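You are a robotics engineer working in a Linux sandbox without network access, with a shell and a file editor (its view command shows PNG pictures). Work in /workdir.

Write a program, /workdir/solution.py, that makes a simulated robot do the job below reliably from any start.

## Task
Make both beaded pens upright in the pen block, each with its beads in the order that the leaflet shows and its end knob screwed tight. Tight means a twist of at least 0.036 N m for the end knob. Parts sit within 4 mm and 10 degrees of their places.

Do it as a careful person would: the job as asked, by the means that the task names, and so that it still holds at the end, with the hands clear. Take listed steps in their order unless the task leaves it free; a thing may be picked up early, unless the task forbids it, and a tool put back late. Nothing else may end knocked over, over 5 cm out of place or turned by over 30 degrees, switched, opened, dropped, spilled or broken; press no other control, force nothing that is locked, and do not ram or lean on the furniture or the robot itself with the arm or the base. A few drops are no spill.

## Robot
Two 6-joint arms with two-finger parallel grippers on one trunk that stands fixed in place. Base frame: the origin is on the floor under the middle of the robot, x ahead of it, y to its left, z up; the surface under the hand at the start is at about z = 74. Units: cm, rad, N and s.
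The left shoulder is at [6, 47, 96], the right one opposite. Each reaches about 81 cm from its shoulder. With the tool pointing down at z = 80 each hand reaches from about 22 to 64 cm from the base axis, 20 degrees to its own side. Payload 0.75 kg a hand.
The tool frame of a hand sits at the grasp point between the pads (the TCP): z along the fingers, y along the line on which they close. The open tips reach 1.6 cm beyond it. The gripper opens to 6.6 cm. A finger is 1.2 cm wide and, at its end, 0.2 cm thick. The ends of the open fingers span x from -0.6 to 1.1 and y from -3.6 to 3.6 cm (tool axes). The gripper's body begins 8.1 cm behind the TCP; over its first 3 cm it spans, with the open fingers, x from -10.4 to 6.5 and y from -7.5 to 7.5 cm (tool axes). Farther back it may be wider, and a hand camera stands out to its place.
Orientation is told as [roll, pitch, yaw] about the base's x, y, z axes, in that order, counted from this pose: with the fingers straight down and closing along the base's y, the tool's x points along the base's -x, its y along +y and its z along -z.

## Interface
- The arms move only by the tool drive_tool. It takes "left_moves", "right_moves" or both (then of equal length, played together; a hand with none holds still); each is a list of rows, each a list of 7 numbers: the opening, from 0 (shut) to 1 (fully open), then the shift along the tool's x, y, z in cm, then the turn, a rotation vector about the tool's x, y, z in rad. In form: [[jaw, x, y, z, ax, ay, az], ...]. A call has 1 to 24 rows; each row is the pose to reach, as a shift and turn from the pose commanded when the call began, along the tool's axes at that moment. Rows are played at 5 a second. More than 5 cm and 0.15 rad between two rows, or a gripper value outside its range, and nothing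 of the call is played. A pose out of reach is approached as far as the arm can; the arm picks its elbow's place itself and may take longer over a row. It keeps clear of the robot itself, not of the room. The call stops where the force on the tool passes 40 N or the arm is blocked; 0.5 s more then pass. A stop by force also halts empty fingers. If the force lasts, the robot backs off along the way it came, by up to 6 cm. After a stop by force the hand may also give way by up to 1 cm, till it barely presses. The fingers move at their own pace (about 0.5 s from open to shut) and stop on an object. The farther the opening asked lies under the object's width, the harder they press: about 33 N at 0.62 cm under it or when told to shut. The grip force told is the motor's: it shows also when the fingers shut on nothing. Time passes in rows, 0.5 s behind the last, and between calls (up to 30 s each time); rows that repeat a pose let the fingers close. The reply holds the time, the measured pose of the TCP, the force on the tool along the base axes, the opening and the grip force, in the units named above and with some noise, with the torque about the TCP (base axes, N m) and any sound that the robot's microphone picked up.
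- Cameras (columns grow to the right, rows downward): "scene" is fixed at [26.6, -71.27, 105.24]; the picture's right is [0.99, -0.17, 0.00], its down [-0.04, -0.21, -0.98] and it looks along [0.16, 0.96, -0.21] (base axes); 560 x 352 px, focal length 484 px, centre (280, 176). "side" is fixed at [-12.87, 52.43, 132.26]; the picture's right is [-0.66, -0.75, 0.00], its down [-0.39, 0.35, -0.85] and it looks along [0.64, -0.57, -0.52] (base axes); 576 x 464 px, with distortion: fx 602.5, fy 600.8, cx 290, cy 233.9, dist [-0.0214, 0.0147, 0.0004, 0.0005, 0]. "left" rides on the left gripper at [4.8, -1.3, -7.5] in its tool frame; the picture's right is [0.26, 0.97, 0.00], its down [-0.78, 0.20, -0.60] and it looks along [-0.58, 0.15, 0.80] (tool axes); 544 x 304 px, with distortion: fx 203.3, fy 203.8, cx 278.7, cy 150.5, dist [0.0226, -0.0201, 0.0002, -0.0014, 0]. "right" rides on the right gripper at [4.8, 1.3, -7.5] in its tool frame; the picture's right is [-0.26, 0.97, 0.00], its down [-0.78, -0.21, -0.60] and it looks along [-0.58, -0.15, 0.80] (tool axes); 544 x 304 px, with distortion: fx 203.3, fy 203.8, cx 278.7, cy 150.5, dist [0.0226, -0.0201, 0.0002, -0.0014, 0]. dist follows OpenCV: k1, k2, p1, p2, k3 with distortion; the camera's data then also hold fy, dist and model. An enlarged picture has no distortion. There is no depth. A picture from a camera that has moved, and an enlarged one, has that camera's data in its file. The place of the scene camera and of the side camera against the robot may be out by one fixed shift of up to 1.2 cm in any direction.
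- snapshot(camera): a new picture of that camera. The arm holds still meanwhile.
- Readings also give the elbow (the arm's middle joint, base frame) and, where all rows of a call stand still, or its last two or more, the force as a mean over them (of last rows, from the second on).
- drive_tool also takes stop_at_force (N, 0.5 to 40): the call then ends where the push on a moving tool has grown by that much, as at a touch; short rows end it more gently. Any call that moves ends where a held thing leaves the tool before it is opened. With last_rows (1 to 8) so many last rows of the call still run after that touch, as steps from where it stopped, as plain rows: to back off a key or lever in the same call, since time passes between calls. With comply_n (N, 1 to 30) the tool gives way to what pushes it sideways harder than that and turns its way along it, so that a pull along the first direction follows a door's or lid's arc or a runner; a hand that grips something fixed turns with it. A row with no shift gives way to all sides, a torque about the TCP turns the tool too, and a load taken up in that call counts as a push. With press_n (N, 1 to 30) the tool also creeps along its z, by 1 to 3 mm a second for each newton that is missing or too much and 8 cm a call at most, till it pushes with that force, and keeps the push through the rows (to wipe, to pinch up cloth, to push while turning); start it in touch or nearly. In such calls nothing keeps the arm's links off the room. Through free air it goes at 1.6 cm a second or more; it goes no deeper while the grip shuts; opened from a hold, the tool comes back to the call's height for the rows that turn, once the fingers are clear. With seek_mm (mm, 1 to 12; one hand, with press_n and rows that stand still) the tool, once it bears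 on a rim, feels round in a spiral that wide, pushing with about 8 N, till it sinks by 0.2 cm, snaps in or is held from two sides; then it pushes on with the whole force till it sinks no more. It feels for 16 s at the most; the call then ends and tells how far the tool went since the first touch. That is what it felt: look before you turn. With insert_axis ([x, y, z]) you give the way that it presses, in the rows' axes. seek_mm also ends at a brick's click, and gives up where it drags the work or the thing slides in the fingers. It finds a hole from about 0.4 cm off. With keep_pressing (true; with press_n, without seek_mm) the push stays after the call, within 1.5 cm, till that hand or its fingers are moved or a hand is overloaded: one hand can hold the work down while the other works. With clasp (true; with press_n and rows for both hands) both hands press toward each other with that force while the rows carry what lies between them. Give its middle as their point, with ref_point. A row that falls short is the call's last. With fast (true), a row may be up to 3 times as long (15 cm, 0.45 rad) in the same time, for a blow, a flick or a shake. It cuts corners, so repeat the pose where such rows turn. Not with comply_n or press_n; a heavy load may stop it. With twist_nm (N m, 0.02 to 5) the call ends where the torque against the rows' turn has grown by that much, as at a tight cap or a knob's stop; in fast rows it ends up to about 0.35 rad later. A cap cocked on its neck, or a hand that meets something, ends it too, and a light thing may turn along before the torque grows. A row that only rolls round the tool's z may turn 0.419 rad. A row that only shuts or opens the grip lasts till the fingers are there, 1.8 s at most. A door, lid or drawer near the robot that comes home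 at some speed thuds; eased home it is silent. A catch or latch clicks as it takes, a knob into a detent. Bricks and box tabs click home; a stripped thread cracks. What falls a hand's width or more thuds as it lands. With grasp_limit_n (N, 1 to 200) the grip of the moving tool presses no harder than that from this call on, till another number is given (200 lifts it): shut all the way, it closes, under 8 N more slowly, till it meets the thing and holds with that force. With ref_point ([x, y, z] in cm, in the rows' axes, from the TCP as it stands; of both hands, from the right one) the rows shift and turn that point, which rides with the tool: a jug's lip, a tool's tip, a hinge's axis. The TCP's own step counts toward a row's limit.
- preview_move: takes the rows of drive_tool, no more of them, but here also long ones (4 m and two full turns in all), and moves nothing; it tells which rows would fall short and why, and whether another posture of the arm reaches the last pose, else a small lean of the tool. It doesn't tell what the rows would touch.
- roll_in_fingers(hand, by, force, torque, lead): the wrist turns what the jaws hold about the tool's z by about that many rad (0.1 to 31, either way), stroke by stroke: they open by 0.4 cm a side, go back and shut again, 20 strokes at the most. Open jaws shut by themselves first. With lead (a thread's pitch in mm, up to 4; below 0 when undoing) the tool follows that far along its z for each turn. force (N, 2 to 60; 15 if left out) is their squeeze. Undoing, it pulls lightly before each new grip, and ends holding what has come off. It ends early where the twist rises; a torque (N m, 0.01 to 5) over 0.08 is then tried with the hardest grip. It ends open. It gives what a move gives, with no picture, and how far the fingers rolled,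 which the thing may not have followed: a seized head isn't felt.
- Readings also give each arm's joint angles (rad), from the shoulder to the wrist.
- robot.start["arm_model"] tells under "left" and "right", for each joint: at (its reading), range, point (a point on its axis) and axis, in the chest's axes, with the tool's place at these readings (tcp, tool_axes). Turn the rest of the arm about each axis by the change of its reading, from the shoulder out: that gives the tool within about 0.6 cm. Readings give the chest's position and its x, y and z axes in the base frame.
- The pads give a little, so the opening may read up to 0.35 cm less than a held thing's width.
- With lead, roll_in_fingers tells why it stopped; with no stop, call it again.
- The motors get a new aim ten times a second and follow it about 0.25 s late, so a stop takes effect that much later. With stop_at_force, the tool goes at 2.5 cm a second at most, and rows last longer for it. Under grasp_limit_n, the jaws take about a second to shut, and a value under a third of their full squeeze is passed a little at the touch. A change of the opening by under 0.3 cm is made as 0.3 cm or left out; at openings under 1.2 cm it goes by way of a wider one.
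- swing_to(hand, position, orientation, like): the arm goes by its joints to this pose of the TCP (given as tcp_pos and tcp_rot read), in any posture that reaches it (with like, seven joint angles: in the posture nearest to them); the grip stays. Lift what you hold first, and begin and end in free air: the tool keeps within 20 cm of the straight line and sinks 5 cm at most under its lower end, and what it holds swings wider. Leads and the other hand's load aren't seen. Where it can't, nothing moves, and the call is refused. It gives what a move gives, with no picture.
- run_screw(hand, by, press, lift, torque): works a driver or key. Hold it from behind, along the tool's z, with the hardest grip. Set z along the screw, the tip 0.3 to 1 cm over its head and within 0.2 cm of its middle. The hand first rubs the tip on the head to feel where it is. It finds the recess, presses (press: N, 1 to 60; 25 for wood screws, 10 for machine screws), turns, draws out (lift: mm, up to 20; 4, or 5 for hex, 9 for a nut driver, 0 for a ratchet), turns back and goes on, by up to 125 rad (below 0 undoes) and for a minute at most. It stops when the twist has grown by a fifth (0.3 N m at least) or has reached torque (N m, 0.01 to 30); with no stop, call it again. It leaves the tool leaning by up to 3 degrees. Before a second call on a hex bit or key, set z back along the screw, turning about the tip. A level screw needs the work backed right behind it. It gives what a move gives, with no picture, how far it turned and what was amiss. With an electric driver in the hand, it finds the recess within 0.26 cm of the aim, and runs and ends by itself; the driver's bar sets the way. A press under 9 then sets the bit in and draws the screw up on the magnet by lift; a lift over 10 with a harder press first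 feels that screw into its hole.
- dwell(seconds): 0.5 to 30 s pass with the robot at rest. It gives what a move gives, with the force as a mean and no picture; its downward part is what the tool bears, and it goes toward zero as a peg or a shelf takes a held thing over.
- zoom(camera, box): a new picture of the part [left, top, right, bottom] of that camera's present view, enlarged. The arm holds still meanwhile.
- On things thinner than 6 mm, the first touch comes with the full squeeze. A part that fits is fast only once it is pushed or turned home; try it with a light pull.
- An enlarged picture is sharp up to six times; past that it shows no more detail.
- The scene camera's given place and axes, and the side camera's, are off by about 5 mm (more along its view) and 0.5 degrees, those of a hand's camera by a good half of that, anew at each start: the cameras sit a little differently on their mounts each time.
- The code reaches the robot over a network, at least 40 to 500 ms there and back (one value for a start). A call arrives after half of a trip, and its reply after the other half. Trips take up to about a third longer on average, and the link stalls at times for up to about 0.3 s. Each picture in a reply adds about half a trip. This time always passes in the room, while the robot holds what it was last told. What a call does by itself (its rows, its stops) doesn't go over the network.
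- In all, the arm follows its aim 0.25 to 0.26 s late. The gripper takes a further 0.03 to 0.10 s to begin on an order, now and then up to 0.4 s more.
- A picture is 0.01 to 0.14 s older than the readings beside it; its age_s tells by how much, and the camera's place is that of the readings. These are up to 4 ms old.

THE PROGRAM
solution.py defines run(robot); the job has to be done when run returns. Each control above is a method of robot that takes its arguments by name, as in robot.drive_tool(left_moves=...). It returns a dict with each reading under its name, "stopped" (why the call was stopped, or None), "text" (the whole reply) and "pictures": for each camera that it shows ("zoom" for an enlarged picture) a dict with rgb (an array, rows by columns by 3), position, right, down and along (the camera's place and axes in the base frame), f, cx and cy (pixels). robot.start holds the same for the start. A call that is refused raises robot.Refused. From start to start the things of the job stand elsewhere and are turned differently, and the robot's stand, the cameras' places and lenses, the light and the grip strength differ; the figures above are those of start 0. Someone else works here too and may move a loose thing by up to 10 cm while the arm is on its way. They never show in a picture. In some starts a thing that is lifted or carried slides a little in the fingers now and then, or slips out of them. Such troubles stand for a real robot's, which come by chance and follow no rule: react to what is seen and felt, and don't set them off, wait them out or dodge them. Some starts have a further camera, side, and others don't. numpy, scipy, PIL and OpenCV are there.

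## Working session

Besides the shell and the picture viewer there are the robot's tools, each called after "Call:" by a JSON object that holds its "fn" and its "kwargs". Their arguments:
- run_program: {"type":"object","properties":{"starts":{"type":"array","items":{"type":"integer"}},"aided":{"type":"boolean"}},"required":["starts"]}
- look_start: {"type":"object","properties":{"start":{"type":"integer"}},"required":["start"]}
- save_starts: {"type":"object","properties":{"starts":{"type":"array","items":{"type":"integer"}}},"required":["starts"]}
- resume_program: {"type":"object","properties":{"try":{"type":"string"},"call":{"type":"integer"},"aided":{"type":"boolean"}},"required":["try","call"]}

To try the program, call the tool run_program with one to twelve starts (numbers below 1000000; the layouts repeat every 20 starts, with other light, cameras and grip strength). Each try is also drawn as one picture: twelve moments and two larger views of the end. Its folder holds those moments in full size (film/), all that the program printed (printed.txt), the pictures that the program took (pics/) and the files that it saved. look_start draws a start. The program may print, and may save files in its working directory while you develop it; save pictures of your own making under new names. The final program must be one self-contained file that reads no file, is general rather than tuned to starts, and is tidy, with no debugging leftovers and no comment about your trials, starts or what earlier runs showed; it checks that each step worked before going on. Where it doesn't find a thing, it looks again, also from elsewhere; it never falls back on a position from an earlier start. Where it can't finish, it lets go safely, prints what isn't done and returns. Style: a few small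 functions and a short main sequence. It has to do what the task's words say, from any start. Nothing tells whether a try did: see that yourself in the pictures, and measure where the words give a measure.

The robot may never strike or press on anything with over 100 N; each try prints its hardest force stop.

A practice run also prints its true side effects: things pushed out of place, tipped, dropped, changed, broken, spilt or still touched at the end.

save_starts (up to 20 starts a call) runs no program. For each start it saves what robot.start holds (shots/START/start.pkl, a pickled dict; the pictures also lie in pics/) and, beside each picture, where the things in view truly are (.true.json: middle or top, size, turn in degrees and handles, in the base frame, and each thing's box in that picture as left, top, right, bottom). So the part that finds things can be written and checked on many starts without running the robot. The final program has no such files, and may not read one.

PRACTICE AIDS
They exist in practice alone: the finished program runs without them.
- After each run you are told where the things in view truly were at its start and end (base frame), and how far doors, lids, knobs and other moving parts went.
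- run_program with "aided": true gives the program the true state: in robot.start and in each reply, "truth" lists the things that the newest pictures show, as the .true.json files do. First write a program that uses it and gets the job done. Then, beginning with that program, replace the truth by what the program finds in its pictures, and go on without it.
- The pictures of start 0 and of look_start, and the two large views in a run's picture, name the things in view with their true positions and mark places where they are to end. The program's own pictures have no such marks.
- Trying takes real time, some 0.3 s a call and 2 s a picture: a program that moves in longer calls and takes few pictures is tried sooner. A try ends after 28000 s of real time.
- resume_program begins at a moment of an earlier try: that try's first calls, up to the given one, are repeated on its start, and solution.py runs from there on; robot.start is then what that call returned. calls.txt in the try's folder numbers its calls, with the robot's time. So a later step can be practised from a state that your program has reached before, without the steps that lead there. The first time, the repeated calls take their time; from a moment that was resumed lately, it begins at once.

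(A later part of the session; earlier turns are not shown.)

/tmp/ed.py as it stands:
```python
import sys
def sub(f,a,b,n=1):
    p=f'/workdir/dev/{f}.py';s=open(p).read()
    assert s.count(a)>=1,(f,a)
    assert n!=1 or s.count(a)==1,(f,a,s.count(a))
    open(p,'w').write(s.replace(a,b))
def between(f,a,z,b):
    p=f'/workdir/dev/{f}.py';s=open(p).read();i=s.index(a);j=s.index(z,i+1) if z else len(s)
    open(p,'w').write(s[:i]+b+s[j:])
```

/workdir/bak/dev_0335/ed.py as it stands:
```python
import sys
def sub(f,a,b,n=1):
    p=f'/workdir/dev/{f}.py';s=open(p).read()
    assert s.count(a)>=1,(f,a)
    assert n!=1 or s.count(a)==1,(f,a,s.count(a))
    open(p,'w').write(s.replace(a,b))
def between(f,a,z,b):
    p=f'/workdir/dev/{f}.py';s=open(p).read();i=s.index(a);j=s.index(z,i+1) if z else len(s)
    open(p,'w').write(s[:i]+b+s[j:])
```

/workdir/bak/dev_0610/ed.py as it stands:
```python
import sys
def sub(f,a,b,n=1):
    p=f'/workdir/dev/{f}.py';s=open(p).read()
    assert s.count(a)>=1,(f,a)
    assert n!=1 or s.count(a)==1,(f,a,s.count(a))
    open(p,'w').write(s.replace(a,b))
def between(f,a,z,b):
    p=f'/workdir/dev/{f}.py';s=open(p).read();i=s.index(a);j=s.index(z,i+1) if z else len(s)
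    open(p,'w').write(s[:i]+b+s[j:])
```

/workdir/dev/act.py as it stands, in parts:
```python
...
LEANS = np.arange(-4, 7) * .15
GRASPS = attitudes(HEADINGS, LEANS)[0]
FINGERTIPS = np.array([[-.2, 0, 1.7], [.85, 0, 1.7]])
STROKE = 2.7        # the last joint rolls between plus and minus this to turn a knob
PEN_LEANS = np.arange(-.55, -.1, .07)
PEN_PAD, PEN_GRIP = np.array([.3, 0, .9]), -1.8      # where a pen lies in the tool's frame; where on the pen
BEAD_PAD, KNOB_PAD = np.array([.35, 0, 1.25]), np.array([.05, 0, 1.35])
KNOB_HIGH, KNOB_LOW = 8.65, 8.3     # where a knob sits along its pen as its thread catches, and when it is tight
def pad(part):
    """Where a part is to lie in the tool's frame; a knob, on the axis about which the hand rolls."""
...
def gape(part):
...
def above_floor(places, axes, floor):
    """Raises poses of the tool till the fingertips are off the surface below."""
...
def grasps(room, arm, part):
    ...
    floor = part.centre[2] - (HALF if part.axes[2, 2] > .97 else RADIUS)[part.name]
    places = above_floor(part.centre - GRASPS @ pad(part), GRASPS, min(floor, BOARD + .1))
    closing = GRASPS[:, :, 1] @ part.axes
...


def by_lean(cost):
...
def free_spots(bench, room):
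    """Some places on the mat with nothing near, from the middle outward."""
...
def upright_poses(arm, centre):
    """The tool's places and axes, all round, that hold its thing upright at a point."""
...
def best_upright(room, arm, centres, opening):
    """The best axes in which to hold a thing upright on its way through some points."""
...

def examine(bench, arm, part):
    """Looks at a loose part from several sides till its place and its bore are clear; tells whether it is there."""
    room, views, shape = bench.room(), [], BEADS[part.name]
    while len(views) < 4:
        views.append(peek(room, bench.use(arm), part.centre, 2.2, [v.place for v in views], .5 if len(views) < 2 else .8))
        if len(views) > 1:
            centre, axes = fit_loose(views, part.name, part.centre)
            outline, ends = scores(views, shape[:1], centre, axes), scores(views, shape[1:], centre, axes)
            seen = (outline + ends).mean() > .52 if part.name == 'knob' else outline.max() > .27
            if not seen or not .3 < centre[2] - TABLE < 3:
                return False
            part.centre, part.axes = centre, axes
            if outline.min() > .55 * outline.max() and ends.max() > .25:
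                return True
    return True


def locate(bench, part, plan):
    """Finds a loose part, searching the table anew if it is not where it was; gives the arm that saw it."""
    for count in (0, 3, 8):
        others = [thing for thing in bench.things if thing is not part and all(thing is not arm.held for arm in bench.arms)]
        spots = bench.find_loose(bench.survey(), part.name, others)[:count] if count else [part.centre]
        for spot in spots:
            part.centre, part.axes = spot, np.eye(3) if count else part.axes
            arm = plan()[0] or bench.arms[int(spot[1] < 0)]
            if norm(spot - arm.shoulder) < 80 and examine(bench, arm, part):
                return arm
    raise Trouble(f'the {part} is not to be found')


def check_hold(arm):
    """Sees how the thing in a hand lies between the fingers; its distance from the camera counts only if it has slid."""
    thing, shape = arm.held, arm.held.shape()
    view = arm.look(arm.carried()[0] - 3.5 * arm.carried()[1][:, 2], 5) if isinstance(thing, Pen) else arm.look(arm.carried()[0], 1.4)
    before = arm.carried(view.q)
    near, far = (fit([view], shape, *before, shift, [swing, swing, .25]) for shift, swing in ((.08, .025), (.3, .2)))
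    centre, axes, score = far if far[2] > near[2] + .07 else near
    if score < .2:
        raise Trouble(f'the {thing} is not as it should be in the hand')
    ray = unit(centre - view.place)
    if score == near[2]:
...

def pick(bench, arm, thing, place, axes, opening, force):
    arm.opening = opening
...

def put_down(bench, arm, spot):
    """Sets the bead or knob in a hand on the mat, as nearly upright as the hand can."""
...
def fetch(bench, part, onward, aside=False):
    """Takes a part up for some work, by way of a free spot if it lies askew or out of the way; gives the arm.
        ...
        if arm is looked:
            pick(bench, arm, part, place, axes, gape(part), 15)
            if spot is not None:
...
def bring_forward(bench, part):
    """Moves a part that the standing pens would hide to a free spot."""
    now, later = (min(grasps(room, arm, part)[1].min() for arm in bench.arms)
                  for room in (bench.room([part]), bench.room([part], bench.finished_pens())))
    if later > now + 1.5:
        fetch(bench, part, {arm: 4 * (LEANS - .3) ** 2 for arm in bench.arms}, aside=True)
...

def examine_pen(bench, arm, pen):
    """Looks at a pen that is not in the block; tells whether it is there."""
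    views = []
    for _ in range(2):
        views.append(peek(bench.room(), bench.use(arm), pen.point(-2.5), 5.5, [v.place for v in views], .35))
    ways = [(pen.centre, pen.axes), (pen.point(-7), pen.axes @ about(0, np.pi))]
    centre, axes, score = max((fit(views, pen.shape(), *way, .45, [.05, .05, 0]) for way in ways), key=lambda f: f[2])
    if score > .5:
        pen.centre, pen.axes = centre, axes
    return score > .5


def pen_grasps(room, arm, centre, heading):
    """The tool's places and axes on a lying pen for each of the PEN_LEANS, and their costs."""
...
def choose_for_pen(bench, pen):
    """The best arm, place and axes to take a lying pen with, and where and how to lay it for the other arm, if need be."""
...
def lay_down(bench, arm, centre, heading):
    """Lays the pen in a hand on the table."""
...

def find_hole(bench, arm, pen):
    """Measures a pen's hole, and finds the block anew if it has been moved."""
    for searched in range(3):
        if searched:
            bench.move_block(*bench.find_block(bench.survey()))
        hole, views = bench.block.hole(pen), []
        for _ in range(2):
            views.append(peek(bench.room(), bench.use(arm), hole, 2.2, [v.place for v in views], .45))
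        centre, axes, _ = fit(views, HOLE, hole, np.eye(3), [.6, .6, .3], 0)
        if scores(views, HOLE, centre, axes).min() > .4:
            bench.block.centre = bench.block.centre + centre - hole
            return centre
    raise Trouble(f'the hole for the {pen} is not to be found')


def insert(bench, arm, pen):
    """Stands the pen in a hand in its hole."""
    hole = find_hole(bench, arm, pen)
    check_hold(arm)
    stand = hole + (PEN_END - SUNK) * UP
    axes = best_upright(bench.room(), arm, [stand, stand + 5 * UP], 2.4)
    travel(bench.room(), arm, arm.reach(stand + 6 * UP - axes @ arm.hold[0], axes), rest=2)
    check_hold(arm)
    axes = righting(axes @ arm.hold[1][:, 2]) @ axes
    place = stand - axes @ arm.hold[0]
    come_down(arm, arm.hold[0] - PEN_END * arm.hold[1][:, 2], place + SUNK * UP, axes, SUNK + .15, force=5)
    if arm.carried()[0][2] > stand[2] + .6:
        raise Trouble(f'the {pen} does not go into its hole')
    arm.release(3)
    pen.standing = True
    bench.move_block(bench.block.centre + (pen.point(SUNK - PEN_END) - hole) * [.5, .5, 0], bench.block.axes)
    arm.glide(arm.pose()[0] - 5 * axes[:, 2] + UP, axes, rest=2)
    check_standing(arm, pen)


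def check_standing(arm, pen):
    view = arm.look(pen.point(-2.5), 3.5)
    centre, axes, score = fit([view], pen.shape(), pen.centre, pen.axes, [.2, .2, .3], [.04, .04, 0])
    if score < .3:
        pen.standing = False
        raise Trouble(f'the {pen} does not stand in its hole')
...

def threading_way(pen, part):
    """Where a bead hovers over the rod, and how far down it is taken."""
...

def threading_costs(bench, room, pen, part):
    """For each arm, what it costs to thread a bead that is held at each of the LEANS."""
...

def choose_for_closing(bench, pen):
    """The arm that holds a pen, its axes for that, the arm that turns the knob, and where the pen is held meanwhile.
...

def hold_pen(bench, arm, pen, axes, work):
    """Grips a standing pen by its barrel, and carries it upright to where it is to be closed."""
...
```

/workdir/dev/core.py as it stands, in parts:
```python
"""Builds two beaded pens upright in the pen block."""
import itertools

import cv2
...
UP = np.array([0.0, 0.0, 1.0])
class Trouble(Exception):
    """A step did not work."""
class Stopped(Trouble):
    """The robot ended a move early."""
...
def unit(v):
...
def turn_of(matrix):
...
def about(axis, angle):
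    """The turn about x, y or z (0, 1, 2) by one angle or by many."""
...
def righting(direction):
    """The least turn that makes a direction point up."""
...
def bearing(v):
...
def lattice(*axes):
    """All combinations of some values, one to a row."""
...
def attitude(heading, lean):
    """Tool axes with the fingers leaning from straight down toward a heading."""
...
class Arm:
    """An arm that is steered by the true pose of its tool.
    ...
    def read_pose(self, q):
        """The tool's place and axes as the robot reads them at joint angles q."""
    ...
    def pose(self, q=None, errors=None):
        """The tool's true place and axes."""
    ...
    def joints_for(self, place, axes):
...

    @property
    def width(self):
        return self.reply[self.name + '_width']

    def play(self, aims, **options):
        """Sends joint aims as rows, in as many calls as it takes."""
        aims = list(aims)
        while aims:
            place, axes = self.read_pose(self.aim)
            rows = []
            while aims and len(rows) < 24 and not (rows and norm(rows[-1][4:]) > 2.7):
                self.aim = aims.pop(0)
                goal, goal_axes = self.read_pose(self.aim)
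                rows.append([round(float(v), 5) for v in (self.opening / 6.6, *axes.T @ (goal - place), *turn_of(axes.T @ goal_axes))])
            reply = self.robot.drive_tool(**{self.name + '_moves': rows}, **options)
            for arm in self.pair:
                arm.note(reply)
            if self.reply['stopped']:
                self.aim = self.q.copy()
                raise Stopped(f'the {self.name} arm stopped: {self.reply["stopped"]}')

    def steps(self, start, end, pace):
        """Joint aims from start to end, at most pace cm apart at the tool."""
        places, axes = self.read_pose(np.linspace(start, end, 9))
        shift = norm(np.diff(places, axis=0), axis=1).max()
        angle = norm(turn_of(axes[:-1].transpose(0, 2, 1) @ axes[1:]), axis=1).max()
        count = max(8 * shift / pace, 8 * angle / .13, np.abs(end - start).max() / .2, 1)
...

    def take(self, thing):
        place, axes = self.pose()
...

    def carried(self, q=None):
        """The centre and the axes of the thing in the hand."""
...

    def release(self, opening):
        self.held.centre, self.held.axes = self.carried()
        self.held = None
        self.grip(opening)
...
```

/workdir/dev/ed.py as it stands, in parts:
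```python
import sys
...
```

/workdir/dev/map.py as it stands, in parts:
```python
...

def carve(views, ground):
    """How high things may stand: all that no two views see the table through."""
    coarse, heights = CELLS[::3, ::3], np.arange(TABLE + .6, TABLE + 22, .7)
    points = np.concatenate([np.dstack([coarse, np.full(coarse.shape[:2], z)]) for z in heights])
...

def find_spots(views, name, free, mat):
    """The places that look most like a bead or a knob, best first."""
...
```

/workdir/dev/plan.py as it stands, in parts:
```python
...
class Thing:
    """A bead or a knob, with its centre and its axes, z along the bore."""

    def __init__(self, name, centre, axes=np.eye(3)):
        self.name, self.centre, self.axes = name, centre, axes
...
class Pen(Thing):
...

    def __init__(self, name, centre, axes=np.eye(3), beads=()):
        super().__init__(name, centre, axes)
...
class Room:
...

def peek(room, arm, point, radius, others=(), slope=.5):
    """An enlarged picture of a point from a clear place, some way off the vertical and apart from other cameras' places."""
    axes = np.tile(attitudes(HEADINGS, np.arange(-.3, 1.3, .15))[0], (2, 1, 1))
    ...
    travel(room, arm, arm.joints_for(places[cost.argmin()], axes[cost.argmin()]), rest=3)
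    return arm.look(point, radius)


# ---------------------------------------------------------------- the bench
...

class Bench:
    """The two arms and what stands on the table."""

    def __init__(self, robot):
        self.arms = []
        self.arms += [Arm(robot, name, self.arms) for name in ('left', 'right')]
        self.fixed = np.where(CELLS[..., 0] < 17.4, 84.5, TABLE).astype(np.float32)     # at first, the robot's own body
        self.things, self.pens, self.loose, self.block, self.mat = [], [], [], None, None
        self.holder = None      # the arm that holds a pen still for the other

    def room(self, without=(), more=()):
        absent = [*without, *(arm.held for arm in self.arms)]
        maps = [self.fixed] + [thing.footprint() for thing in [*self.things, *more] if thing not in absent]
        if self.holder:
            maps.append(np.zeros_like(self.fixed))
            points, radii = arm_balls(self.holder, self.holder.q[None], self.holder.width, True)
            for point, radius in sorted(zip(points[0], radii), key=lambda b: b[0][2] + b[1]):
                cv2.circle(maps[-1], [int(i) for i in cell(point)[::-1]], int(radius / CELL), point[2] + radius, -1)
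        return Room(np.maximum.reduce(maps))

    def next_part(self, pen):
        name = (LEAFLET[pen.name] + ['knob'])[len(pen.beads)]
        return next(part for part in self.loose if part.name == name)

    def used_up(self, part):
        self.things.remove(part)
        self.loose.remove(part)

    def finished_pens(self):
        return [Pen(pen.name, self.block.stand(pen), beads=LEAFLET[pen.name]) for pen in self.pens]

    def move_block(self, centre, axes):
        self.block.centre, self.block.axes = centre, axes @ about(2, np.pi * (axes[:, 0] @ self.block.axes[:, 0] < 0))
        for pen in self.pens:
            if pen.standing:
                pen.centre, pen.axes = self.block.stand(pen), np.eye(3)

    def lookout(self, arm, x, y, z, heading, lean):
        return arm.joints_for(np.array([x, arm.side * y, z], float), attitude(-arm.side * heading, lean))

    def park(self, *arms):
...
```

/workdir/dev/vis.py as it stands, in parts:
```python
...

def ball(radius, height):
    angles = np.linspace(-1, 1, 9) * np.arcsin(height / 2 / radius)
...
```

```bash
cd /workdir; cat > dev/_e.py <<'EOF'
from ed import *
# ---- core
between('core',"    def play(","    def steps(",'''    def play(self, aims, **options):
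        """Sends joint aims as rows, in as many calls as it takes."""
        aims = list(aims)
        while aims:
            place, axes = self.read_pose(self.aim)
            rows = []
            while aims and len(rows) < 24 and not (rows and norm(rows[-1][4:]) > 2.7):
                aim = aims.pop(0)
                goal, goal_axes = self.read_pose(aim)
                row = self.opening / 6.6, *axes.T @ (goal - place), *turn_of(axes.T @ goal_axes)
                rows.append([round(float(v), 5) for v in row])
            try:
                reply = self.robot.drive_tool(**{self.name + '_moves': rows}, **options)
            except self.robot.Refused as refusal:
                raise Trouble(f'the {self.name} arm refused a move: {refusal}') from refusal
            for arm in self.pair:
                arm.note(reply)
            self.aim = self.q.copy() if reply['stopped'] else aim
            if reply['stopped']:
                raise Stopped(f'the {self.name} arm stopped: {reply["stopped"]}')

''')
sub('core','''    def play(self, aims''','''    @property
    def shut(self):
        return self.width < .6

    def play(self, aims''')
sub('core','''    def release(self, opening):
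        self.held.centre, self.held.axes = self.carried()
''','''    def release(self, opening):
        self.held.centre, self.held.axes = self.carried()
''')
# ---- map
between('map',"def find_spots(",None,'''def find_spots(views, name, levels, mat):
    """The places that look most like a bead or a knob, best first; levels are heights with maps of where it may be."""
    colour, radius = ('white', .55) if name == 'knob' else (name, RADIUS[name])
    backdrop = dict(white=-.4, gold=.2).get(colour, 0) * coloured(views, 'wood', BOARD) + .2 * (mat - 1) * (name == 'knob')
    scores = []
    for z, free in levels:
        share = coloured(views, colour, z)
        score = blobs(share, radius) + blobs(backdrop.astype(np.float32), radius, 0, 1)
        if name == 'white':
            score = np.maximum(score, blobs(share * gleaming(views, radius, z), .9, 1, -2))
        scores.append(score * free)
    best = np.argmax(scores, 0)
    return [np.append(CELLS[at], levels[best[at]][0]) for at in summits(np.max(scores, 0), .2)]
''')
# ---- plan
sub('plan','''    """A bead or a knob, with its centre and its axes, z along the bore."""

    def __init__(self, name, centre, axes=np.eye(3)):''','''    """A bead or a knob, with its centre, if that is known, and its axes, z along the bore."""

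    def __init__(self, name, centre=None, axes=np.eye(3)):''')
sub('plan',"def __init__(self, name, centre, axes=np.eye(3), beads=()):","def __init__(self, name, centre=None, axes=np.eye(3), beads=()):")
sub('plan','''def peek(room, arm, point, radius, others=(), slope=.5):
    """An enlarged picture of a point from a clear place, some way off the vertical and apart from other cameras' places."""''',
'''def vantage(room, arm, point, radius, slope, others=()):
    """Takes a hand's camera to a clear view of a point, some way off the vertical and apart from other places."""''')
sub('plan','''rest=3)
    return arm.look(point, radius)
''','''rest=3)


def peek(room, arm, point, radius, slope, others=()):
    vantage(room, arm, point, radius, slope, others)
    return arm.look(point, radius)
''')
between('plan',"class Bench:",None,'''class Bench:
    """The two arms and what stands on the table."""

    def __init__(self, robot):
        self.arms = []
        self.arms += [Arm(robot, name, self.arms) for name in ('left', 'right')]
        self.holder = None      # the arm that holds a pen still for the other
        self.block, self.pens = Block('block'), [Pen(name) for name in LEAFLET]
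        self.loose = [Thing(name) for name in 'purple green red blue pink orange yellow gold gold white knob knob'.split()]
        self.tall = np.where(CELLS[..., 0] < 17.4, 84.5, TABLE).astype(np.float32)      # at first, the robot's own body
        self.fixed = self.tall
        self.mat, self.front, self.surveys, self.calibrated = None, None, 0, False

    def things(self, without=()):
        """The things whose places are known and that are in no hand."""
        absent = [*without, *(arm.held for arm in self.arms)]
        return [thing for thing in (self.block, *self.pens, *self.loose) if thing.centre is not None and thing not in absent]

    def room(self, without=(), more=()):
        maps = [self.fixed] + [thing.footprint() for thing in [*self.things(without), *more]]
        if self.holder:
            maps.append(np.zeros_like(self.fixed))
            points, radii = arm_balls(self.holder, self.holder.q[None], self.holder.width, True)
            for point, radius in sorted(zip(points[0], radii), key=lambda b: b[0][2] + b[1]):
                cv2.circle(maps[-1], [int(i) for i in cell(point)[::-1]], int(radius / CELL), point[2] + radius, -1)
        return Room(np.maximum.reduce(maps))

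    def next_part(self, pen):
        name = (LEAFLET[pen.name] + ['knob'])[len(pen.beads)]
        return next(part for part in self.loose if part.name == name)

    def finished_pens(self):
        return [Pen(pen.name, self.block.stand(pen), beads=LEAFLET[pen.name]) for pen in self.pens]

    def on_pen(self, pen, height):
        """The point at some height along a pen that is held still or stands in the block."""
        centre, axes = self.holder.carried() if self.holder else (self.block.stand(pen), np.eye(3))
        return centre + height * axes[:, 2]

    def move_block(self, centre):
        self.block.centre = centre
        for pen in self.pens:
            if pen.standing:
                pen.centre, pen.axes = self.block.stand(pen), np.eye(3)

    def nearest(self, point):
        return self.arms[int(point[1] < 0)]

    def lookout(self, arm, x, y, z, heading, lean):
        return arm.joints_for(np.array([x, arm.side * y, z], float), attitude(-arm.side * heading, lean))

    def park(self, *arms):
        for arm in arms:
            if np.abs(arm.q - self.lookout(arm, *PARK)).max() > .1:
                travel(self.room(), arm, self.lookout(arm, *PARK))

    def use(self, arm):
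        """Gets the other arm out of the way, unless it holds a pen for this one."""
        self.park(*(other for other in self.arms if other not in (arm, self.holder)))
        return arm

    def two_looks(self, arm, point, radius, slope):
        """Enlarged pictures of a point from two sides."""
        room = self.room()
        first = peek(room, self.use(arm), point, radius, slope)
        return [first, peek(room, arm, point, radius, slope, [first.place])]

    def survey(self):
        """Pictures of the table from all the lookouts that are clear, which lie a little elsewhere each time."""
        views, room, (ahead, aside) = [], self.room(), 3 * np.sin(self.surveys * np.array([1, 2]))
        self.surveys += 1
        for arm, (x, y, z, heading, lean) in itertools.product([a for a in self.arms if a is not self.holder], LOOKOUTS):
            for q in (self.lookout(arm, x + ahead, y + aside, z + lift, heading, lean) for lift in (0, 8)):
                if np.isfinite(q[0]) and room.tightness(arm, q[None], max(arm.opening, arm.width), 2.5, True)[0] < .3:
                    travel(room, self.use(arm), q, rest=3)
                    views.append(arm.look())
                    break
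        return views

    def look_around(self):
        """Finds the things of the job that are in no hand, and maps all else; gives the pictures."""
        views = self.survey()
        if not self.calibrated:
            points = calibrate(self.arms, views)
            self.tall, self.calibrated = np.maximum(self.tall, slopes(points[points[:, 2] > TABLE + 4.5])), True
            self.find_mat(views)
        self.take_stock(views)
        return views

    def take_stock(self, views):
        self.find_block(views)
        for part in self.loose:
            part.centre, part.axes = None, np.eye(3)
        held = [arm.held for arm in self.arms]
        for pen in self.pens:
            if not pen.standing and pen not in held:
                self.find_pen(views, pen)
        for part in self.loose:
            if part not in held:
                part.centre = next(iter(self.find_loose(views, part)), None)
        self.map_rest(views)

    def find_mat(self, views):
        ground = np.log(mosaic(views, TABLE) + 10)
        tint = ground[..., ::2] - ground[..., 1:2]
        middle = (slice(*np.searchsorted(XS, [32, 60])), slice(*np.searchsorted(YS, [-10, 20])))
        self.mat = (np.abs(tint - np.median(tint[middle], (0, 1))).max(2) < .06).astype(np.float32)
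        self.front = XS[np.argmax(self.mat[:, middle[1]].mean(1) > .6)]

    def find_block(self, views):
        """Keeps what is known of the block from close up, unless it has been moved."""
        score, centre, axes = find_oblong(coloured(views, 'white', BLOCK_TOP - .1), 14, 6.6, (-4, 4))
        if score < .3:
            raise Trouble('the pen block is not to be seen')
        before = self.block.axes[:, 0] if any(pen.standing for pen in self.pens) else (0, 1, 0)
        self.block.axes = axes @ about(2, np.pi * (axes[:, 0] @ before < 0))
        moved = self.block.centre is None or norm(centre - self.block.centre[:2]) > .5
        self.move_block(np.append(centre, BLOCK_TOP) if moved else self.block.centre)

    def find_pen(self, views, pen):
        """Finds a pen that lies on its rest, the board or the table, and takes it to point away from the robot."""
        found = [(*find_oblong(coloured(views, pen.name, z), 6.7, 1.0), z) for z in TABLE + np.array([2.2, 1.4, .6])]
        score, barrel, axes, z = max(found, key=lambda f: f[0])
        if score < .4:
            raise Trouble(f'the {pen} is not to be seen')
        pen.axes = axes @ about(2, np.pi * (axes[0, 0] < 0)) @ about(1, -np.pi / 2)
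        pen.centre = np.append(barrel, z) + 3.5 * pen.axes[:, 2]

    def find_loose(self, views, part):
        """The likeliest places of a bead or a knob, away from all other things."""
        taken = sum(thing.footprint(.7) for thing in self.things([part, self.block]))
        free = (taken == 0) & (XS[:, None] > self.front) & (self.tall < TABLE + 3)
        levels = [(TABLE + z, free & (self.block.footprint(.3) == 0)) for z in ((1.2, 2.1) if part.name == 'knob' else (.9, 1.9))]
        if part.name not in ('white', 'knob'):
            levels.append((BLOCK_TOP + .9, free & (self.block.footprint() > 0)))
        return find_spots(views, part.name, levels, self.mat)

    def map_rest(self, views):
        """Maps the heights of the bead board with its pegs, and of whatever else stands up from the table."""
        wood = coloured(views, 'wood', BOARD)
        _, centre, axes = find_oblong(wood, 25, 10.4)
        local = np.abs((CELLS - centre) @ axes[:2, :2])
        pegs = np.min([norm(local - (along, 2.6), axis=2) for along in (0, 5, 10)], 0) < .25
        known = sum(thing.footprint(4 if thing in self.pens else 2) for thing in self.things()) > 0
        known |= (local < (14, 6.7)).all(2) | (XS[:, None] < self.front + 1.5)
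        wooden = (local < (12.5, 5.2)).all(2) | (cv2.erode(wood, disc(.4)) > .6) & (XS[:, None] > self.front)
        heights = self.tall, np.where(known, TABLE, carve(views)), np.where(wooden, BOARD + .9 * pegs, TABLE)
        self.fixed = np.maximum.reduce(heights).astype(np.float32)
''')
sub('map','''def carve(views, ground):
    """How high things may stand: all that no two views see the table through."""
    coarse, heights = CELLS[::3, ::3], np.arange(TABLE + .6, TABLE + 22, .7)''','''def carve(views):
    """How high things may stand: all that no two views see the table through."""
    ground, coarse, heights = mosaic(views, TABLE), CELLS[::3, ::3], np.arange(TABLE + .6, TABLE + 22, .7)''')

# ---- act
sub('act',"places = above_floor(part.centre - GRASPS @ pad(part), GRASPS, min(floor, BOARD + .1))",
 "places = above_floor(part.centre - GRASPS @ pad(part), GRASPS, BLOCK_TOP if floor > BLOCK_TOP - .5 else min(floor, BOARD + .1))")
between('act',"def examine(","def pick(",'''def examine(bench, arm, part):
    """Looks at a loose part from several sides till its place and its bore are clear; tells whether it is there."""
    views, shape = bench.two_looks(arm, part.centre, 2.2, .5), part.shape()
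    while True:
        centre, axes = fit_loose(views, part.name, part.centre)
        outline, ends = scores(views, shape[:1], centre, axes), scores(views, shape[1:], centre, axes)
        seen = (outline + ends).mean() > .52 if part.name == 'knob' else outline.max() > .27
        if not seen or not .3 < centre[2] - TABLE < (3 if part.centre[2] < BLOCK_TOP else 5.4):
            return False
        part.centre, part.axes = centre, axes
        if len(views) == 4 or outline.min() > .55 * outline.max() and ends.max() > .25:
            return True
        views.append(peek(bench.room(), arm, centre, 2.2, .8, [view.place for view in views]))


def whereabouts(bench, part):
    """Puts a loose part where it was last seen, then at each of its likeliest places in a new look around."""
    if part.centre is not None:
        yield
    views = bench.look_around()
    for spot in bench.find_loose(views, part)[:4]:
        part.centre, part.axes = spot, np.eye(3)
        bench.map_rest(views)
        yield


def locate(bench, part, plan):
    """Finds a loose part; gives the arm that saw it."""
    for _ in whereabouts(bench, part):
        arm = plan()[0] or bench.nearest(part.centre)
        if norm(part.centre - arm.shoulder) < 80 and examine(bench, arm, part):
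            return arm
    raise Trouble(f'the {part} is not to be found')


def fit_held(arm, point, radius):
    """Looks at the thing in a hand; gives the picture and two fits: near where it should be, and anywhere."""
    view = arm.look(point, radius)
    near, far = (fit([view], arm.held.shape(), *arm.carried(view.q), shift, [swing, swing, .25])
                 for shift, swing in ((.08, .025), (.3, .2)))
    if max(near[2], far[2]) < .2:
        raise Trouble(f'the {arm.held} is not as it should be in the hand')
    return view, near, far if far[2] > near[2] + .07 else near


def check_pen_hold(arm):
    """Sees how a pen lies between the fingers; its distance from the camera counts little unless it has slid."""
    centre, axes = arm.carried()
    view, near, best = fit_held(arm, centre - 3.5 * axes[:, 2], 5)
    ray = unit(best[0] - view.place)
    arm.take(arm.held, best[0] - .75 * (best is near) * ray * ((best[0] - centre) @ ray), best[1], view.q)


def check_hold(arm):
    """Sees how a bead or a knob lies between the fingers; one that has clearly moved is taken to have slid down."""
    view, near, best = fit_held(arm, arm.carried()[0], 1.4)
    centre, axes = arm.carried(view.q)
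    sight, ray = centre - view.place, unit(best[0] - view.place)
    if norm(ray * norm(sight) - sight) > .15:
        centre = view.place + ray * norm(sight[:2]) / norm(ray[:2])
    else:
        centre = centre + .6 * (ray * norm(sight) - sight)
    arm.take(arm.held, centre, best[1] if best[1][:, 2] @ axes[:, 2] < np.cos(.15) else axes, view.q)


# ---------------------------------------------------------------- taking and putting down

def come_down(arm, point, place, axes, below=0.0, **options):
    """Brings a point of the tool straight down to where it is at a pose, or below; tells whether nothing held it up."""
    arm.follow([arm.reach(place + 1.5 * UP, axes)], pace=1)
    return arm.sink(point, place + axes @ point, below, **options)


def touch_down(arm, place, axes):
    tips = FINGERTIPS.mean(0)
    if not come_down(arm, tips, place, axes, slack=.2) and arm.miss(tips, place + axes @ tips)[2] < -.5:
        raise Trouble(f'the {arm.name} hand has met something on its way down')


def grasp(arm, thing):
    """Shuts the fingers on a thing, which centres it between them."""
    opening = arm.opening
    arm.grip(0, SQUEEZE)
    if arm.shut or arm.width > opening - .3:
        raise Trouble(f'the fingers did not close on the {thing}')
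    arm.take(thing, thing.centre, thing.axes)
    arm.hold[0][1] = 0


''')
between('act',"def pick(","def put_down(",'''def pick(bench, arm, thing, place, axes, opening):
    arm.opening = opening
    travel(bench.room(), bench.use(arm), arm.reach(place + 3.5 * UP, axes))
    touch_down(arm, place, axes)
    grasp(arm, thing)
    arm.glide(arm.pose()[0] + 3.2 * UP, axes)


''')
between('core',"    def take(","    def carried(",'''    def take(self, thing, centre, axes, q=None):
        """Notes that the hand holds a thing, and where that is."""
        place, tool = self.pose(q)
        self.held, self.hold = thing, (tool.T @ (centre - place), tool.T @ axes)

''')
sub('act',"STROKE = 2.7 ","SQUEEZE = 25\nSTROKE = 2.7 ")
sub('act',"pick(bench, arm, part, place, axes, gape(part), 15)","pick(bench, arm, part, place, axes, gape(part))")
sub('act','''hide to a free spot."""
''','''hide to a free spot."""
    if part.centre is None:
        return
''')
between('act',"def examine_pen(","def pen_grasps(",'''def examine_pen(bench, arm, pen):
    """Measures a pen that lies, whichever way round."""
    views = bench.two_looks(arm, pen.point(-2.5), 5.5, .35)
    ways = [(pen.centre, pen.axes), (pen.point(-7), pen.axes @ about(0, np.pi))]
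    centre, axes, score = max((fit(views, pen.shape(), *way, .45, [.06, .06, 0]) for way in ways), key=lambda f: f[2])
    if score < .5:
        raise Trouble(f'the {pen} is not where it was')
    pen.centre, pen.axes = centre, axes


''')
sub('act','''    check_hold(arm)
    lying =''','''    check_pen_hold(arm)
    lying =''')
between('act',"def find_hole(","def threading_way(",'''def find_hole(bench, arm, pen):
    hole = bench.block.hole(pen)
    views = bench.two_looks(arm, hole, 2.2, .45)
    centre, axes, _ = fit(views, HOLE, hole, np.eye(3), [.6, .6, .3], 0)
    if scores(views, HOLE, centre, axes).min() < .4:
        raise Trouble(f'the hole for the {pen} is not where it was')
    bench.move_block(bench.block.centre + (centre - hole) * [1, 1, 0])
    return centre


def insert(bench, arm, pen):
    """Stands the pen in a hand in its hole."""
    hole = find_hole(bench, arm, pen)
    check_pen_hold(arm)
    stand = hole + (PEN_END - SUNK) * UP
    axes = best_upright(bench.room(), arm, [stand, stand + 5 * UP], 2.4)
    travel(bench.room(), arm, arm.reach(stand + 6 * UP - axes @ arm.hold[0], axes), rest=2)
    check_pen_hold(arm)
    axes = righting(axes @ arm.hold[1][:, 2]) @ axes
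    place = stand - axes @ arm.hold[0]
    come_down(arm, arm.hold[0] - PEN_END * arm.hold[1][:, 2], place + SUNK * UP, axes, SUNK - .15, force=5, slack=.12)
    if arm.carried()[0][2] > stand[2] + .8:
        raise Trouble(f'the {pen} does not go into its hole')
    pen.standing = True
    leave_standing(bench, arm)


def leave_standing(bench, arm):
    """Lets go of a pen in its hole, and sees that it stands there."""
    pen, (place, axes) = arm.held, arm.pose()
    arm.release(3.2)
    arm.glide(place - 5 * axes[:, 2] + UP, axes, rest=2)
    stand = np.append(pen.centre[:2], bench.block.stand(pen)[2])
    view = arm.look(stand - 2.5 * UP, 3.5)
    pen.standing = fit([view], pen.shape(), stand, pen.axes, [.2, .2, .3], [.04, .04, 0])[2] > .3
    if not pen.standing:
        raise Trouble(f'the {pen} does not stand in its hole')
    bench.move_block(bench.block.centre)


def stand_pen(bench, pen):
    for _ in range(3):
        if pen.standing:
            return
        examine_pen(bench, choose_for_pen(bench, pen)[0], pen)
        arm, place, axes, relay = choose_for_pen(bench, pen)
        pick(bench, arm, pen, place, axes, 2.6)
        if relay:
            lay_down(bench, arm, *relay)
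        else:
            insert(bench, arm, pen)
    if not pen.standing:
        raise Trouble(f'there is no way to take the {pen} to its hole')


def level_with_block(bench):
    """Takes the height of the block's top as the measure for both arms' heights."""
    pen = bench.pens[0]
    rise = BLOCK_TOP - find_hole(bench, bench.nearest(bench.block.hole(pen)), pen)[2]
    for arm in bench.arms:
        arm.errors[10] += rise


# ---------------------------------------------------------------- threading

''')
between('act',"def threading_costs(","def choose_for_closing(",'''def threading_costs(bench, pen, part):
    """For each arm, what it costs to thread a bead that is held at each of the LEANS."""
    room, liking = bench.room([pen]), np.where(LEANS < .1, np.inf, 4 * (LEANS - .3) ** 2)
    places = [bench.on_pen(pen, z) - GRASPS @ BEAD_PAD for z in threading_way(pen, part)]
    return {arm: by_lean(sum(room.cost(arm, p, GRASPS, 3) for p in places)) + liking for arm in bench.arms}


def come_over(bench, arm, pen, place, axes):
    """Brings a hand to a pose over a pen; gives pictures of the pen's end from aside and from there."""
    room = bench.room()
    aside = peek(room, arm, bench.on_pen(pen, PEN_END), 1.8, .7, [place + axes @ arm.mount[0]])
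    end = bench.on_pen(pen, PEN_END)
    travel(room, arm, arm.reach(place, axes), rest=3)
    aside.place = aside.place + bench.on_pen(pen, PEN_END) - end        # an arm that holds the pen creeps
    return [aside, arm.look(end - .3 * UP, 1.6)]


def hover_over_rod(bench, arm, pen, axes):
    """Brings the part in a hand over a pen's rod; gives where that ends."""
    tip, shape, doubt = bench.on_pen(pen, PEN_END), pen.end(), .25 if bench.holder else .05
    out_of_sight = [max(1 - 3 * np.arccos(-.9999 * axes[2, 2]), 0), 0, 0]
    views = come_over(bench, arm, pen, tip + (HALF[arm.held.name] + 2) * UP - axes @ (arm.hold[0] + out_of_sight), axes)
    check_hold(arm)
    found = best_fit(views, shape, tip + .45 * lattice([-1, 1], [-1, 1], [0]), np.eye(3), [.35, .35, doubt], [.02, .02, 0])
    guesses = np.append(found[0][:2], tip[2]) + np.outer([0, -doubt, doubt], UP)
    found = best_fit(views, shape, guesses, found[1], [.06, .06, doubt / 2], [.01, .01, 0])
    if scores(views, shape, *found[:2]).min() < .35:
        raise Trouble(f'the rod of the {pen} is not to be seen')
    return found[0]


def slip_over(bench, arm, pen):
    """Gets the bead in a hand onto a rod, with a light push that it must give way to; gives the rod's end and the tool's axes."""
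    for _ in range(3):
        axes = best_upright(bench.room([pen]), arm, [bench.on_pen(pen, z) for z in threading_way(pen, arm.held)], 3)
        tip = hover_over_rod(bench, arm, pen, axes)
        axes = righting(axes @ arm.hold[1][:, 2]) @ axes
        if come_down(arm, arm.hold[0], tip + HALF[arm.held.name] * UP - axes @ arm.hold[0], axes, .65):
            return tip, axes
        arm.glide(arm.pose()[0] + 3 * UP, axes)
    raise Trouble(f'the {arm.held} does not go onto the rod')


def slide_down(bench, arm, pen, tip, axes):
    """Takes the bead in a hand down a rod and lets it go; gives a picture of where it should then sit."""
    bead, stand, low = arm.held, bench.block.stand(pen), threading_way(pen, arm.held)[1]
    for z, pace in ((max(low, PEN_END - HALF[bead.name] - 1.5), .4), (low, .6)):
        centre = np.append(stand[:2] + (tip - stand)[:2] * (z / PEN_END) ** 2, tip[2] - PEN_END + z)
        arm.glide(centre - axes @ arm.hold[0], axes, pace=pace, touching=True)
    arm.release(3.4)
    arm.play([arm.aim] * 2)
    bead.centre[2] = tip[2] - PEN_END + pen.seat(len(pen.beads))
    return arm.look(bead.centre, 2)


def is_seated(views, bead):
    """Tells whether a bead shows where it should sit, rather than the bare rod."""
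    centre, axes, score = fit(views, bead.shape()[:1], bead.centre, bead.axes, [.25, .25, .1], [.03, .03, .5])
    bare = fit(views, BARE_ROD, bead.centre, np.eye(3), [.2, .2, 0], 0)[2]
    return score > bare + .1 and max(filled(view, Thing(bead.name, centre, axes)) for view in views) > .3


def thread(bench, pen):
    bead, seated = bench.next_part(pen), False
    arm = fetch(bench, bead, threading_costs(bench, pen, bead))
    try:
        seated = is_seated([slide_down(bench, arm, pen, *slip_over(bench, arm, pen))], bead)
    except Stopped:
        if not arm.shut:
            raise
    back_off(bench, arm)
    bead.centre, bead.axes = bench.on_pen(pen, pen.seat(len(pen.beads))), np.eye(3)
    if not seated and not is_seated(bench.two_looks(arm, bead.centre, 2, 1), bead):
        raise Trouble(f'the {bead} is not on its pen')
    pen.beads.append(bead.name)
    bench.loose.remove(bead)


# ---------------------------------------------------------------- the knobs

''')
sub('vis','''def ball(radius''','''def best_fit(views, part, centres, *rest):
    return max((fit(views, part, centre, *rest) for centre in centres), key=lambda found: found[2])


def ball(radius''')
between('act',"def hold_pen(",None,'''def hold_pen(bench, arm, pen, axes):
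    """Grips a standing pen by its barrel."""
    views = bench.two_looks(arm, pen.point(-2.5), 3.5, 1.15)
    pen.centre, pen.axes, score = fit(views, pen.shape(), pen.centre, np.eye(3), [.4, .4, .1], [.04, .04, 0])
    if score < .4:
        raise Trouble(f'the {pen} is not where it was')
    place, way_out = pen.point(PEN_GRIP) - axes @ PEN_PAD, UP / 4.5 - axes[:, 2]
    arm.opening = 3.2
    travel(bench.room(), arm, arm.reach(place + 4.5 * way_out, axes))
    arm.glide(place + 1.5 * way_out, axes)
    for back in (.9, .4, .1, 0):
        arm.nudge(PEN_PAD, pen.point(PEN_GRIP) + back * way_out)
    grasp(arm, pen)


def lift_out(bench, arm, work):
    """Draws the pen in a hand out of its hole, and carries it upright to where it is to be closed."""
    arm.held.standing = False
    arm.glide(arm.pose()[0] + 5 * UP, pace=.5, touching=True)
    check_pen_hold(arm)
    room, (places, axes) = bench.room(), upright_poses(arm, work)
    radial = attitude(bearing(work - arm.shoulder), 1.25)[:, 2]
    best = (room.cost(arm, places, axes, 1.2) + .6 * norm(axes[:, :, 2] - radial, axis=1) ** 2).argmin()
    travel(room, arm, arm.reach(places[best], axes[best]))
    arm.glide(arm.pose()[0] + .5 * UP, rest=3)      # after a rise, the joints' friction bears a push from above


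def measure_end(holder, point, height):
    """Corrects how the pen lies in a hand by where its point at some height was seen; gives its axes."""
    centre, axes = holder.carried()
    axes = righting(unit(point - centre - PEN_GRIP * axes[:, 2])).T
    holder.take(holder.held, point - height * axes[:, 2], axes)
    return axes


def straight_down(arm, point, roll):
    """The tool's axes straight over a point, with the last joint at some reading."""
    q = arm.reach(point + 4 * UP, attitude(bearing(point - arm.shoulder), 0))
    return arm.pose(np.append(q[:5], roll))[1]


def stays_on(turner, holder):
    """Draws a hand up with a light grip; tells whether the knob has stayed with the pen."""
    gap = turner.pose()[0][2] - holder.pose()[0][2]
    turner.grip(0, 6)
    with contextlib.suppress(Stopped):
        turner.glide(turner.pose()[0] + 3 * UP, touching=True)
    turner.play([turner.aim] * 2)
    return turner.shut or turner.pose()[0][2] - holder.pose()[0][2] < gap + 1.4


def start_knob(bench, turner, pen):
    """Sets the knob in a hand on the rod, and turns it till its thread has caught."""
    for _ in range(4):
        axes = straight_down(turner, bench.on_pen(pen, PEN_END), .2 - STROKE)
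        tip = hover_over_rod(bench, turner, pen, axes)
        axes = measure_end(bench.holder, tip, PEN_END) @ axes
        bore = turner.hold[0] - HALF['knob'] * turner.hold[1][:, 2]
        come_down(turner, bore, tip - axes @ bore, axes, .6, force=2.5)
        turner.roll(STROKE)
        if stays_on(turner, bench.holder):
            return back_off(bench, turner, drop=True)
        turner.grip(0, SQUEEZE)
    raise Trouble('the knob does not catch its thread')


def reach_for_knob(bench, turner, pen):
    """Sees that the knob is on a pen, and brings the open fingers down beside it."""
    turner.grip(2.4)
    knob = bench.on_pen(pen, KNOB_HIGH)
    axes = straight_down(turner, knob, -STROKE)
    views = come_over(bench, turner, pen, knob + 3 * UP - axes @ KNOB_PAD, axes)
    centre, _, score = fit(views, KNOB, knob, bench.holder.carried()[1], [.3, .3, .2], [.02, .02, .25])
    pen.capped = score > .45
    if not pen.capped:
        raise Trouble(f'the knob is not to be seen on the {pen}')
    axes = measure_end(bench.holder, centre, KNOB_HIGH) @ axes
    come_down(turner, KNOB_PAD, centre - axes @ KNOB_PAD, axes, .15, slack=.15)


def screw(bench, turner, pen):
    """Turns a knob down its thread, stroke by stroke, till the twist rises twice in a row."""
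    turned, seated = 0, 0
    while seated < 2:
        if turned > 60:
            raise Trouble('the knob does not get tight')
        turner.roll(0 if seated else -STROKE)
        for _ in range(5):
            if norm(turner.miss(KNOB_PAD, bench.on_pen(pen, KNOB_LOW)) * [1, 1, .55]) > .14:
                turner.nudge(KNOB_PAD, bench.on_pen(pen, KNOB_LOW))
        turner.grip(0, SQUEEZE)
        if not .9 < turner.width < 1.4:
            raise Trouble('the fingers did not close on the knob')
        before = turner.q[5]
        seated = seated + 1 if turner.roll(STROKE, .12 if seated else .4, twist_nm=.05 if seated else .04) else 0
        turned += turner.q[5] - before
        turner.grip(2.4)
    pen.closed = True
    back_off(bench, turner)


def close(bench, pen):
    """Screws the knob onto a pen, which the other hand holds meanwhile."""
    stand_pen(bench, pen)
    if pen.closed:
        return
    holder, axes, turner, work = choose_for_closing(bench, pen)
    if not pen.capped:
        fetch(bench, bench.next_part(pen), {turner: np.where(LEANS == 0, 0, np.inf)})
    hold_pen(bench, holder, pen, axes)
    if work is not None:
        lift_out(bench, holder, work)
    check_pen_hold(holder)
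    bench.holder = holder
    if not pen.capped:
        start_knob(bench, turner, pen)
    reach_for_knob(bench, turner, pen)
    screw(bench, turner, pen)
    bench.park(turner)
    put_away(bench, holder)


# ---------------------------------------------------------------- the job

def back_off(bench, arm, drop=False):
    """Lifts a hand clear of its work, and opens it unless it holds something."""
    if drop or arm.shut or not arm.held:
        arm.held = None
        arm.grip(3.2)
    place, axes = arm.pose()
    ends = [bench.on_pen(pen, PEN_END) for pen in bench.pens if pen.standing or bench.holder]
    height = max([place[2] + 4 * (place[2] < 90)] + [end[2] + 4.5 for end in ends if norm((end - place)[:2]) < 3])
    if height > place[2] + 1:
        arm.glide(np.append(place[:2], height), axes, pace=1.5, touching=True)


def put_away(bench, arm):
    """Leaves what a hand holds: a pen in its hole, anything else on the mat."""
    if arm is bench.holder:
        bench.holder = None
    if not isinstance(arm.held, Pen):
        put_down(bench, bench.use(arm), free_spots(bench, bench.room())[0])
    elif arm.held.standing:
        leave_standing(bench, arm)
    else:
        insert(bench, arm, arm.held)


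def recover(bench):
    """After trouble: gets the hands clear, finds all things anew, and puts away what the hands still hold."""
    for arm in sorted(bench.arms, key=lambda a: isinstance(a.held, Pen)):
        if isinstance(arm.held, Pen) and not arm.shut and arm.held.standing:
            put_away(bench, arm)
        else:
            back_off(bench, arm)
    bench.holder = next((arm for arm in bench.arms if isinstance(arm.held, Pen) and arm.held.beads), None)
    bench.look_around()
    for arm in sorted(bench.arms, key=lambda a: not isinstance(a.held, Pen)):
        if arm.held:
            put_away(bench, arm)


def attempt(step, bench, *things):
    for tried in range(5):
        try:
            if tried:
                recover(bench)
            return step(bench, *things)
        except Trouble as trouble:
            print(trouble)
    raise Trouble('trying again did not help')


def build(bench):
    attempt(Bench.look_around, bench)
    attempt(level_with_block, bench)
    for part in bench.loose:
        attempt(bring_forward, bench, part)
    for pen in sorted(bench.pens, key=lambda p: -norm(bench.block.hole(p) - bench.nearest(p.centre).shoulder)):
        attempt(stand_pen, bench, pen)
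    for pen in bench.pens * 5:
        attempt(thread, bench, pen)
    for pen in bench.pens:
        attempt(close, bench, pen)
    bench.park(*bench.arms)


def run(robot):
    bench = Bench(robot)
    try:
        build(bench)
    except Trouble as trouble:
        print('Not done:', trouble)
''')
sub('core',"import itertools\n","import contextlib\nimport itertools\n")
EOF
dev/py dev/_e.py; grep -n "used_up\|\.things\b[^(]\|on_pen(holder" dev/{core,vis,map,plan,act}.py
```

```text
(no output)
```

```bash
cd /workdir; cat > dev/an12.py <<'EOF'
from k import *
import glob
for run in sorted(glob.glob('/workdir/runs/04[012]_*')):
    run=run.split('/')[-1];K=keep(run)
    L=open(f'/workdir/runs/{run}/log.txt').read().split('\n');pen=None;where={}
    for l in L:
        if '==' in l: pen=l.split()[-2] if 'close' in l else None
        if pen and ('hover_over_rod' in l or ' end [' in l and '#' in l): where[int(l.split('#')[1].split()[0])]=pen
    for k,name in where.items():
        label,V,c0,R0,c,R=K[k]
        if len(V)<2: continue
        P=Pen(name,0,beads=LEAFLET[name]);knob=c+.5*UP if label!='end' else c0
        c1,R1,s=fit(V,KNOB,knob,np.eye(3),[.3,.3,.2],[.02,.02,.25])
        c2,R2,s2=fit(V,P.end(),knob-.5*UP,np.eye(3),[.3,.3,.2],[.02,.02,0])
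        top=P.beads[-1];T=Thing(top,c2-(.49+.715)*R2[:,2])
        print(run,k,label,name,'knob %.2f'%s,c1-knob,'end %.2f'%s2,c2-knob+.5*UP,'rod only',scores(V,P.end()[:3],c2,R2),'filled',np.array([filled(v,T) for v in V]))
EOF
dev/py dev/an12.py; cat > dev/an13.py <<'EOF'
from k import *
for s in range(20):
    V,T,L=layout(s);row=[]
    for name in LEAFLET:
        M={z:coloured(V,name,z) for z in TABLE+np.array([2.2,1.4,.6])}
        F=[(*find_oblong(m,6.7,1.0),z) for z,m in M.items()];sc,c,R,z=max(F,key=lambda f:f[0])
        mask=norm(CELLS-c,axis=2)>6
        G=max([find_oblong(m*mask,6.7,1.0) for m in M.values()],key=lambda f:f[0])
        row.append(f'{name} {np.array([f[0] for f in F])} other {G[0]:.2f} {G[1]}')
    print(s,*row,flush=True)
EOF
dev/py dev/an13.py
```

```text
040_start5 8 hover_over_rod pink knob 0.39 [ 0.51 -0.03 -0.23] end 1.48 [-0.01  0.01 -0.02] rod only [0.97 0.9 ] filled [0.91 0.91]
041_start5 8 hover_over_rod pink knob 0.38 [-1.17  0.05  0.05] end 1.48 [-0.    0.01 -0.01] rod only [0.98 0.9 ] filled [0.92 0.89]
041_start5 10 end pink knob 0.95 [-0.06 -0.12 -0.08] end 0.61 [-0.06  0.45 -0.18] rod only [0.46 0.54] filled [0.31 0.32]
041_start5 19 hover_over_rod teal knob 0.32 [ 0.53 -0.08 -0.11] end 1.45 [-0.  0. -0.] rod only [0.8  0.82] filled [0.95 0.91]
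041_start5 21 end teal knob 0.93 [ 0.02 -0.05 -0.06] end 0.66 [ 0.1  -0.51 -0.36] rod only [0.43 0.66] filled [0.95 0.4 ]
042_start13 110 hover_over_rod pink knob 0.38 [ 0.22 -0.46 -0.38] end 1.57 [-0.  0.  0.] rod only [0.88 1.  ] filled [0.94 0.93]
042_start13 112 end pink knob 0.91 [0.11 0.03 0.02] end 0.67 [-0.06  0.3  -0.56] rod only [0.56 0.38] filled [0.96 0.38]
042_start13 118 end pink knob 0.87 [ 0.09  0.18 -0.42] end 0.80 [ 0.11  0.09 -0.02] rod only [0.35 0.37] filled [0.56 0.39]
042_start13 124 end pink knob 0.76 [ 0.1   0.13 -0.46] end 0.79 [ 0.09  0.04 -0.1 ] rod only [0.39 0.38] filled [0.62 0.37]
042_start15 93 hover_over_rod pink knob 0.46 [ 0.51 -0.13 -0.36] end 1.47 [ 0.01  0.01 -0.02] rod only [0.97 0.91] filled [0.93 0.88]
042_start15 95 end pink knob 1.08 [ 0.04  0.07 -0.12] end 0.75 [ 0.05  0.04 -0.09] rod only [0.24 0.33] filled [0.5  0.41]
042_start15 109 hover_over_rod teal knob 0.33 [-1.03 -0.42 -0.24] end 1.23 [0.07 0.02 0.08] rod only [0.73 0.72] filled [0.96 0.94]
042_start15 111 end teal knob 0.71 [0.12 0.13 0.1 ] end 0.62 [ 0.07  0.25 -0.47] rod only [0.48 0.21] filled [0.97 0.52]
042_start9 93 hover_over_rod pink knob 0.30 [ 0.09  0.11 -0.29] end 1.53 [ 0.26 -0.18 -0.09] rod only [0.95 0.93] filled [0.94 0.93]
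042_start9 96 hover_over_rod pink knob 0.36 [ 0.44  0.42 -0.38] end 1.27 [ 0.02 -0.04  0.12] rod only [0.66 1.02] filled [0.94 0.93]
0 pink [0.89 0.83 0.53] other 0.53 [41.4 37.6] teal [0.9  0.77 0.66] other 0.66 [31.8 37. ]
1 pink [0.94 0.8  0.53] other 0.55 [41.6 32. ] teal [0.92 0.68 0.65] other 0.65 [32.2 32. ]
2 pink [0.95 0.86 0.54] other 0.50 [41.4 30.8] teal [0.89 0.77 0.66] other 0.66 [34.  31.6]
3 pink [0.83 0.85 0.73] other 0.55 [40.2 37. ] teal [0.92 0.83 0.66] other 0.66 [32.4 36.6]
4 pink [0.89 0.82 0.58] other 0.55 [41.4 36.2] teal [0.85 0.82 0.64] other 0.65 [32.  35.4]
5 pink [0.69 0.7  0.53] other 0.37 [41.4 27.2] teal [0.89 0.76 0.62] other 0.62 [33.  26.6]
6 pink [0.92 0.74 0.53] other 0.53 [41.4 28.2] teal [0.91 0.69 0.63] other 0.63 [31.8 27.4]
7 pink [0.93 0.84 0.59] other 0.50 [40.8 37.2] teal [0.91 0.76 0.67] other 0.67 [33.2 36.6]
8 pink [0.95 0.86 0.55] other 0.50 [36.4 22.6] teal [0.95 0.79 0.59] other 0.59 [26.6 22.4]
9 pink [0.84 0.7  0.5 ] other 0.50 [46.4 32. ] teal [0.82 0.66 0.64] other 0.64 [37. 32.]
10 pink [0.88 0.89 0.75] other 0.54 [40.8 37.2] teal [0.94 0.86 0.64] other 0.64 [33.  36.4]
11 pink [0.87 0.8  0.59] other 0.52 [40.8 37.8] teal [0.88 0.76 0.62] other 0.62 [31.2 37. ]
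12 pink [0.81 0.7  0.49] other 0.40 [41.8 32.2] teal [0.94 0.67 0.66] other 0.66 [33.4 32. ]
13 pink [0.95 0.81 0.58] other 0.60 [40.4 36.8] teal [0.92 0.69 0.67] other 0.67 [33.  37.2]
14 pink [0.88 0.8  0.57] other 0.52 [40.6 37.6] teal [0.93 0.79 0.66] other 0.66 [32.8 37. ]
15 pink [0.94 0.84 0.54] other 0.50 [41.2 26.4] teal [0.93 0.82 0.62] other 0.62 [33.6 26.6]
16 pink [0.84 0.73 0.55] other 0.55 [41.2 38.6] teal [0.94 0.73 0.66] other 0.66 [33.2 37.2]
17 pink [0.93 0.81 0.54] other 0.52 [41.4 37.8] teal [0.93 0.71 0.66] other 0.67 [31.6 36.6]
18 pink [0.92 0.85 0.62] other 0.53 [40.8 37.6] teal [0.87 0.71 0.65] other 0.65 [33.  37.2]
19 pink [0.94 0.85 0.59] other 0.54 [40.6 32. ] teal [0.94 0.75 0.64] other 0.64 [30.8 31. ]
```

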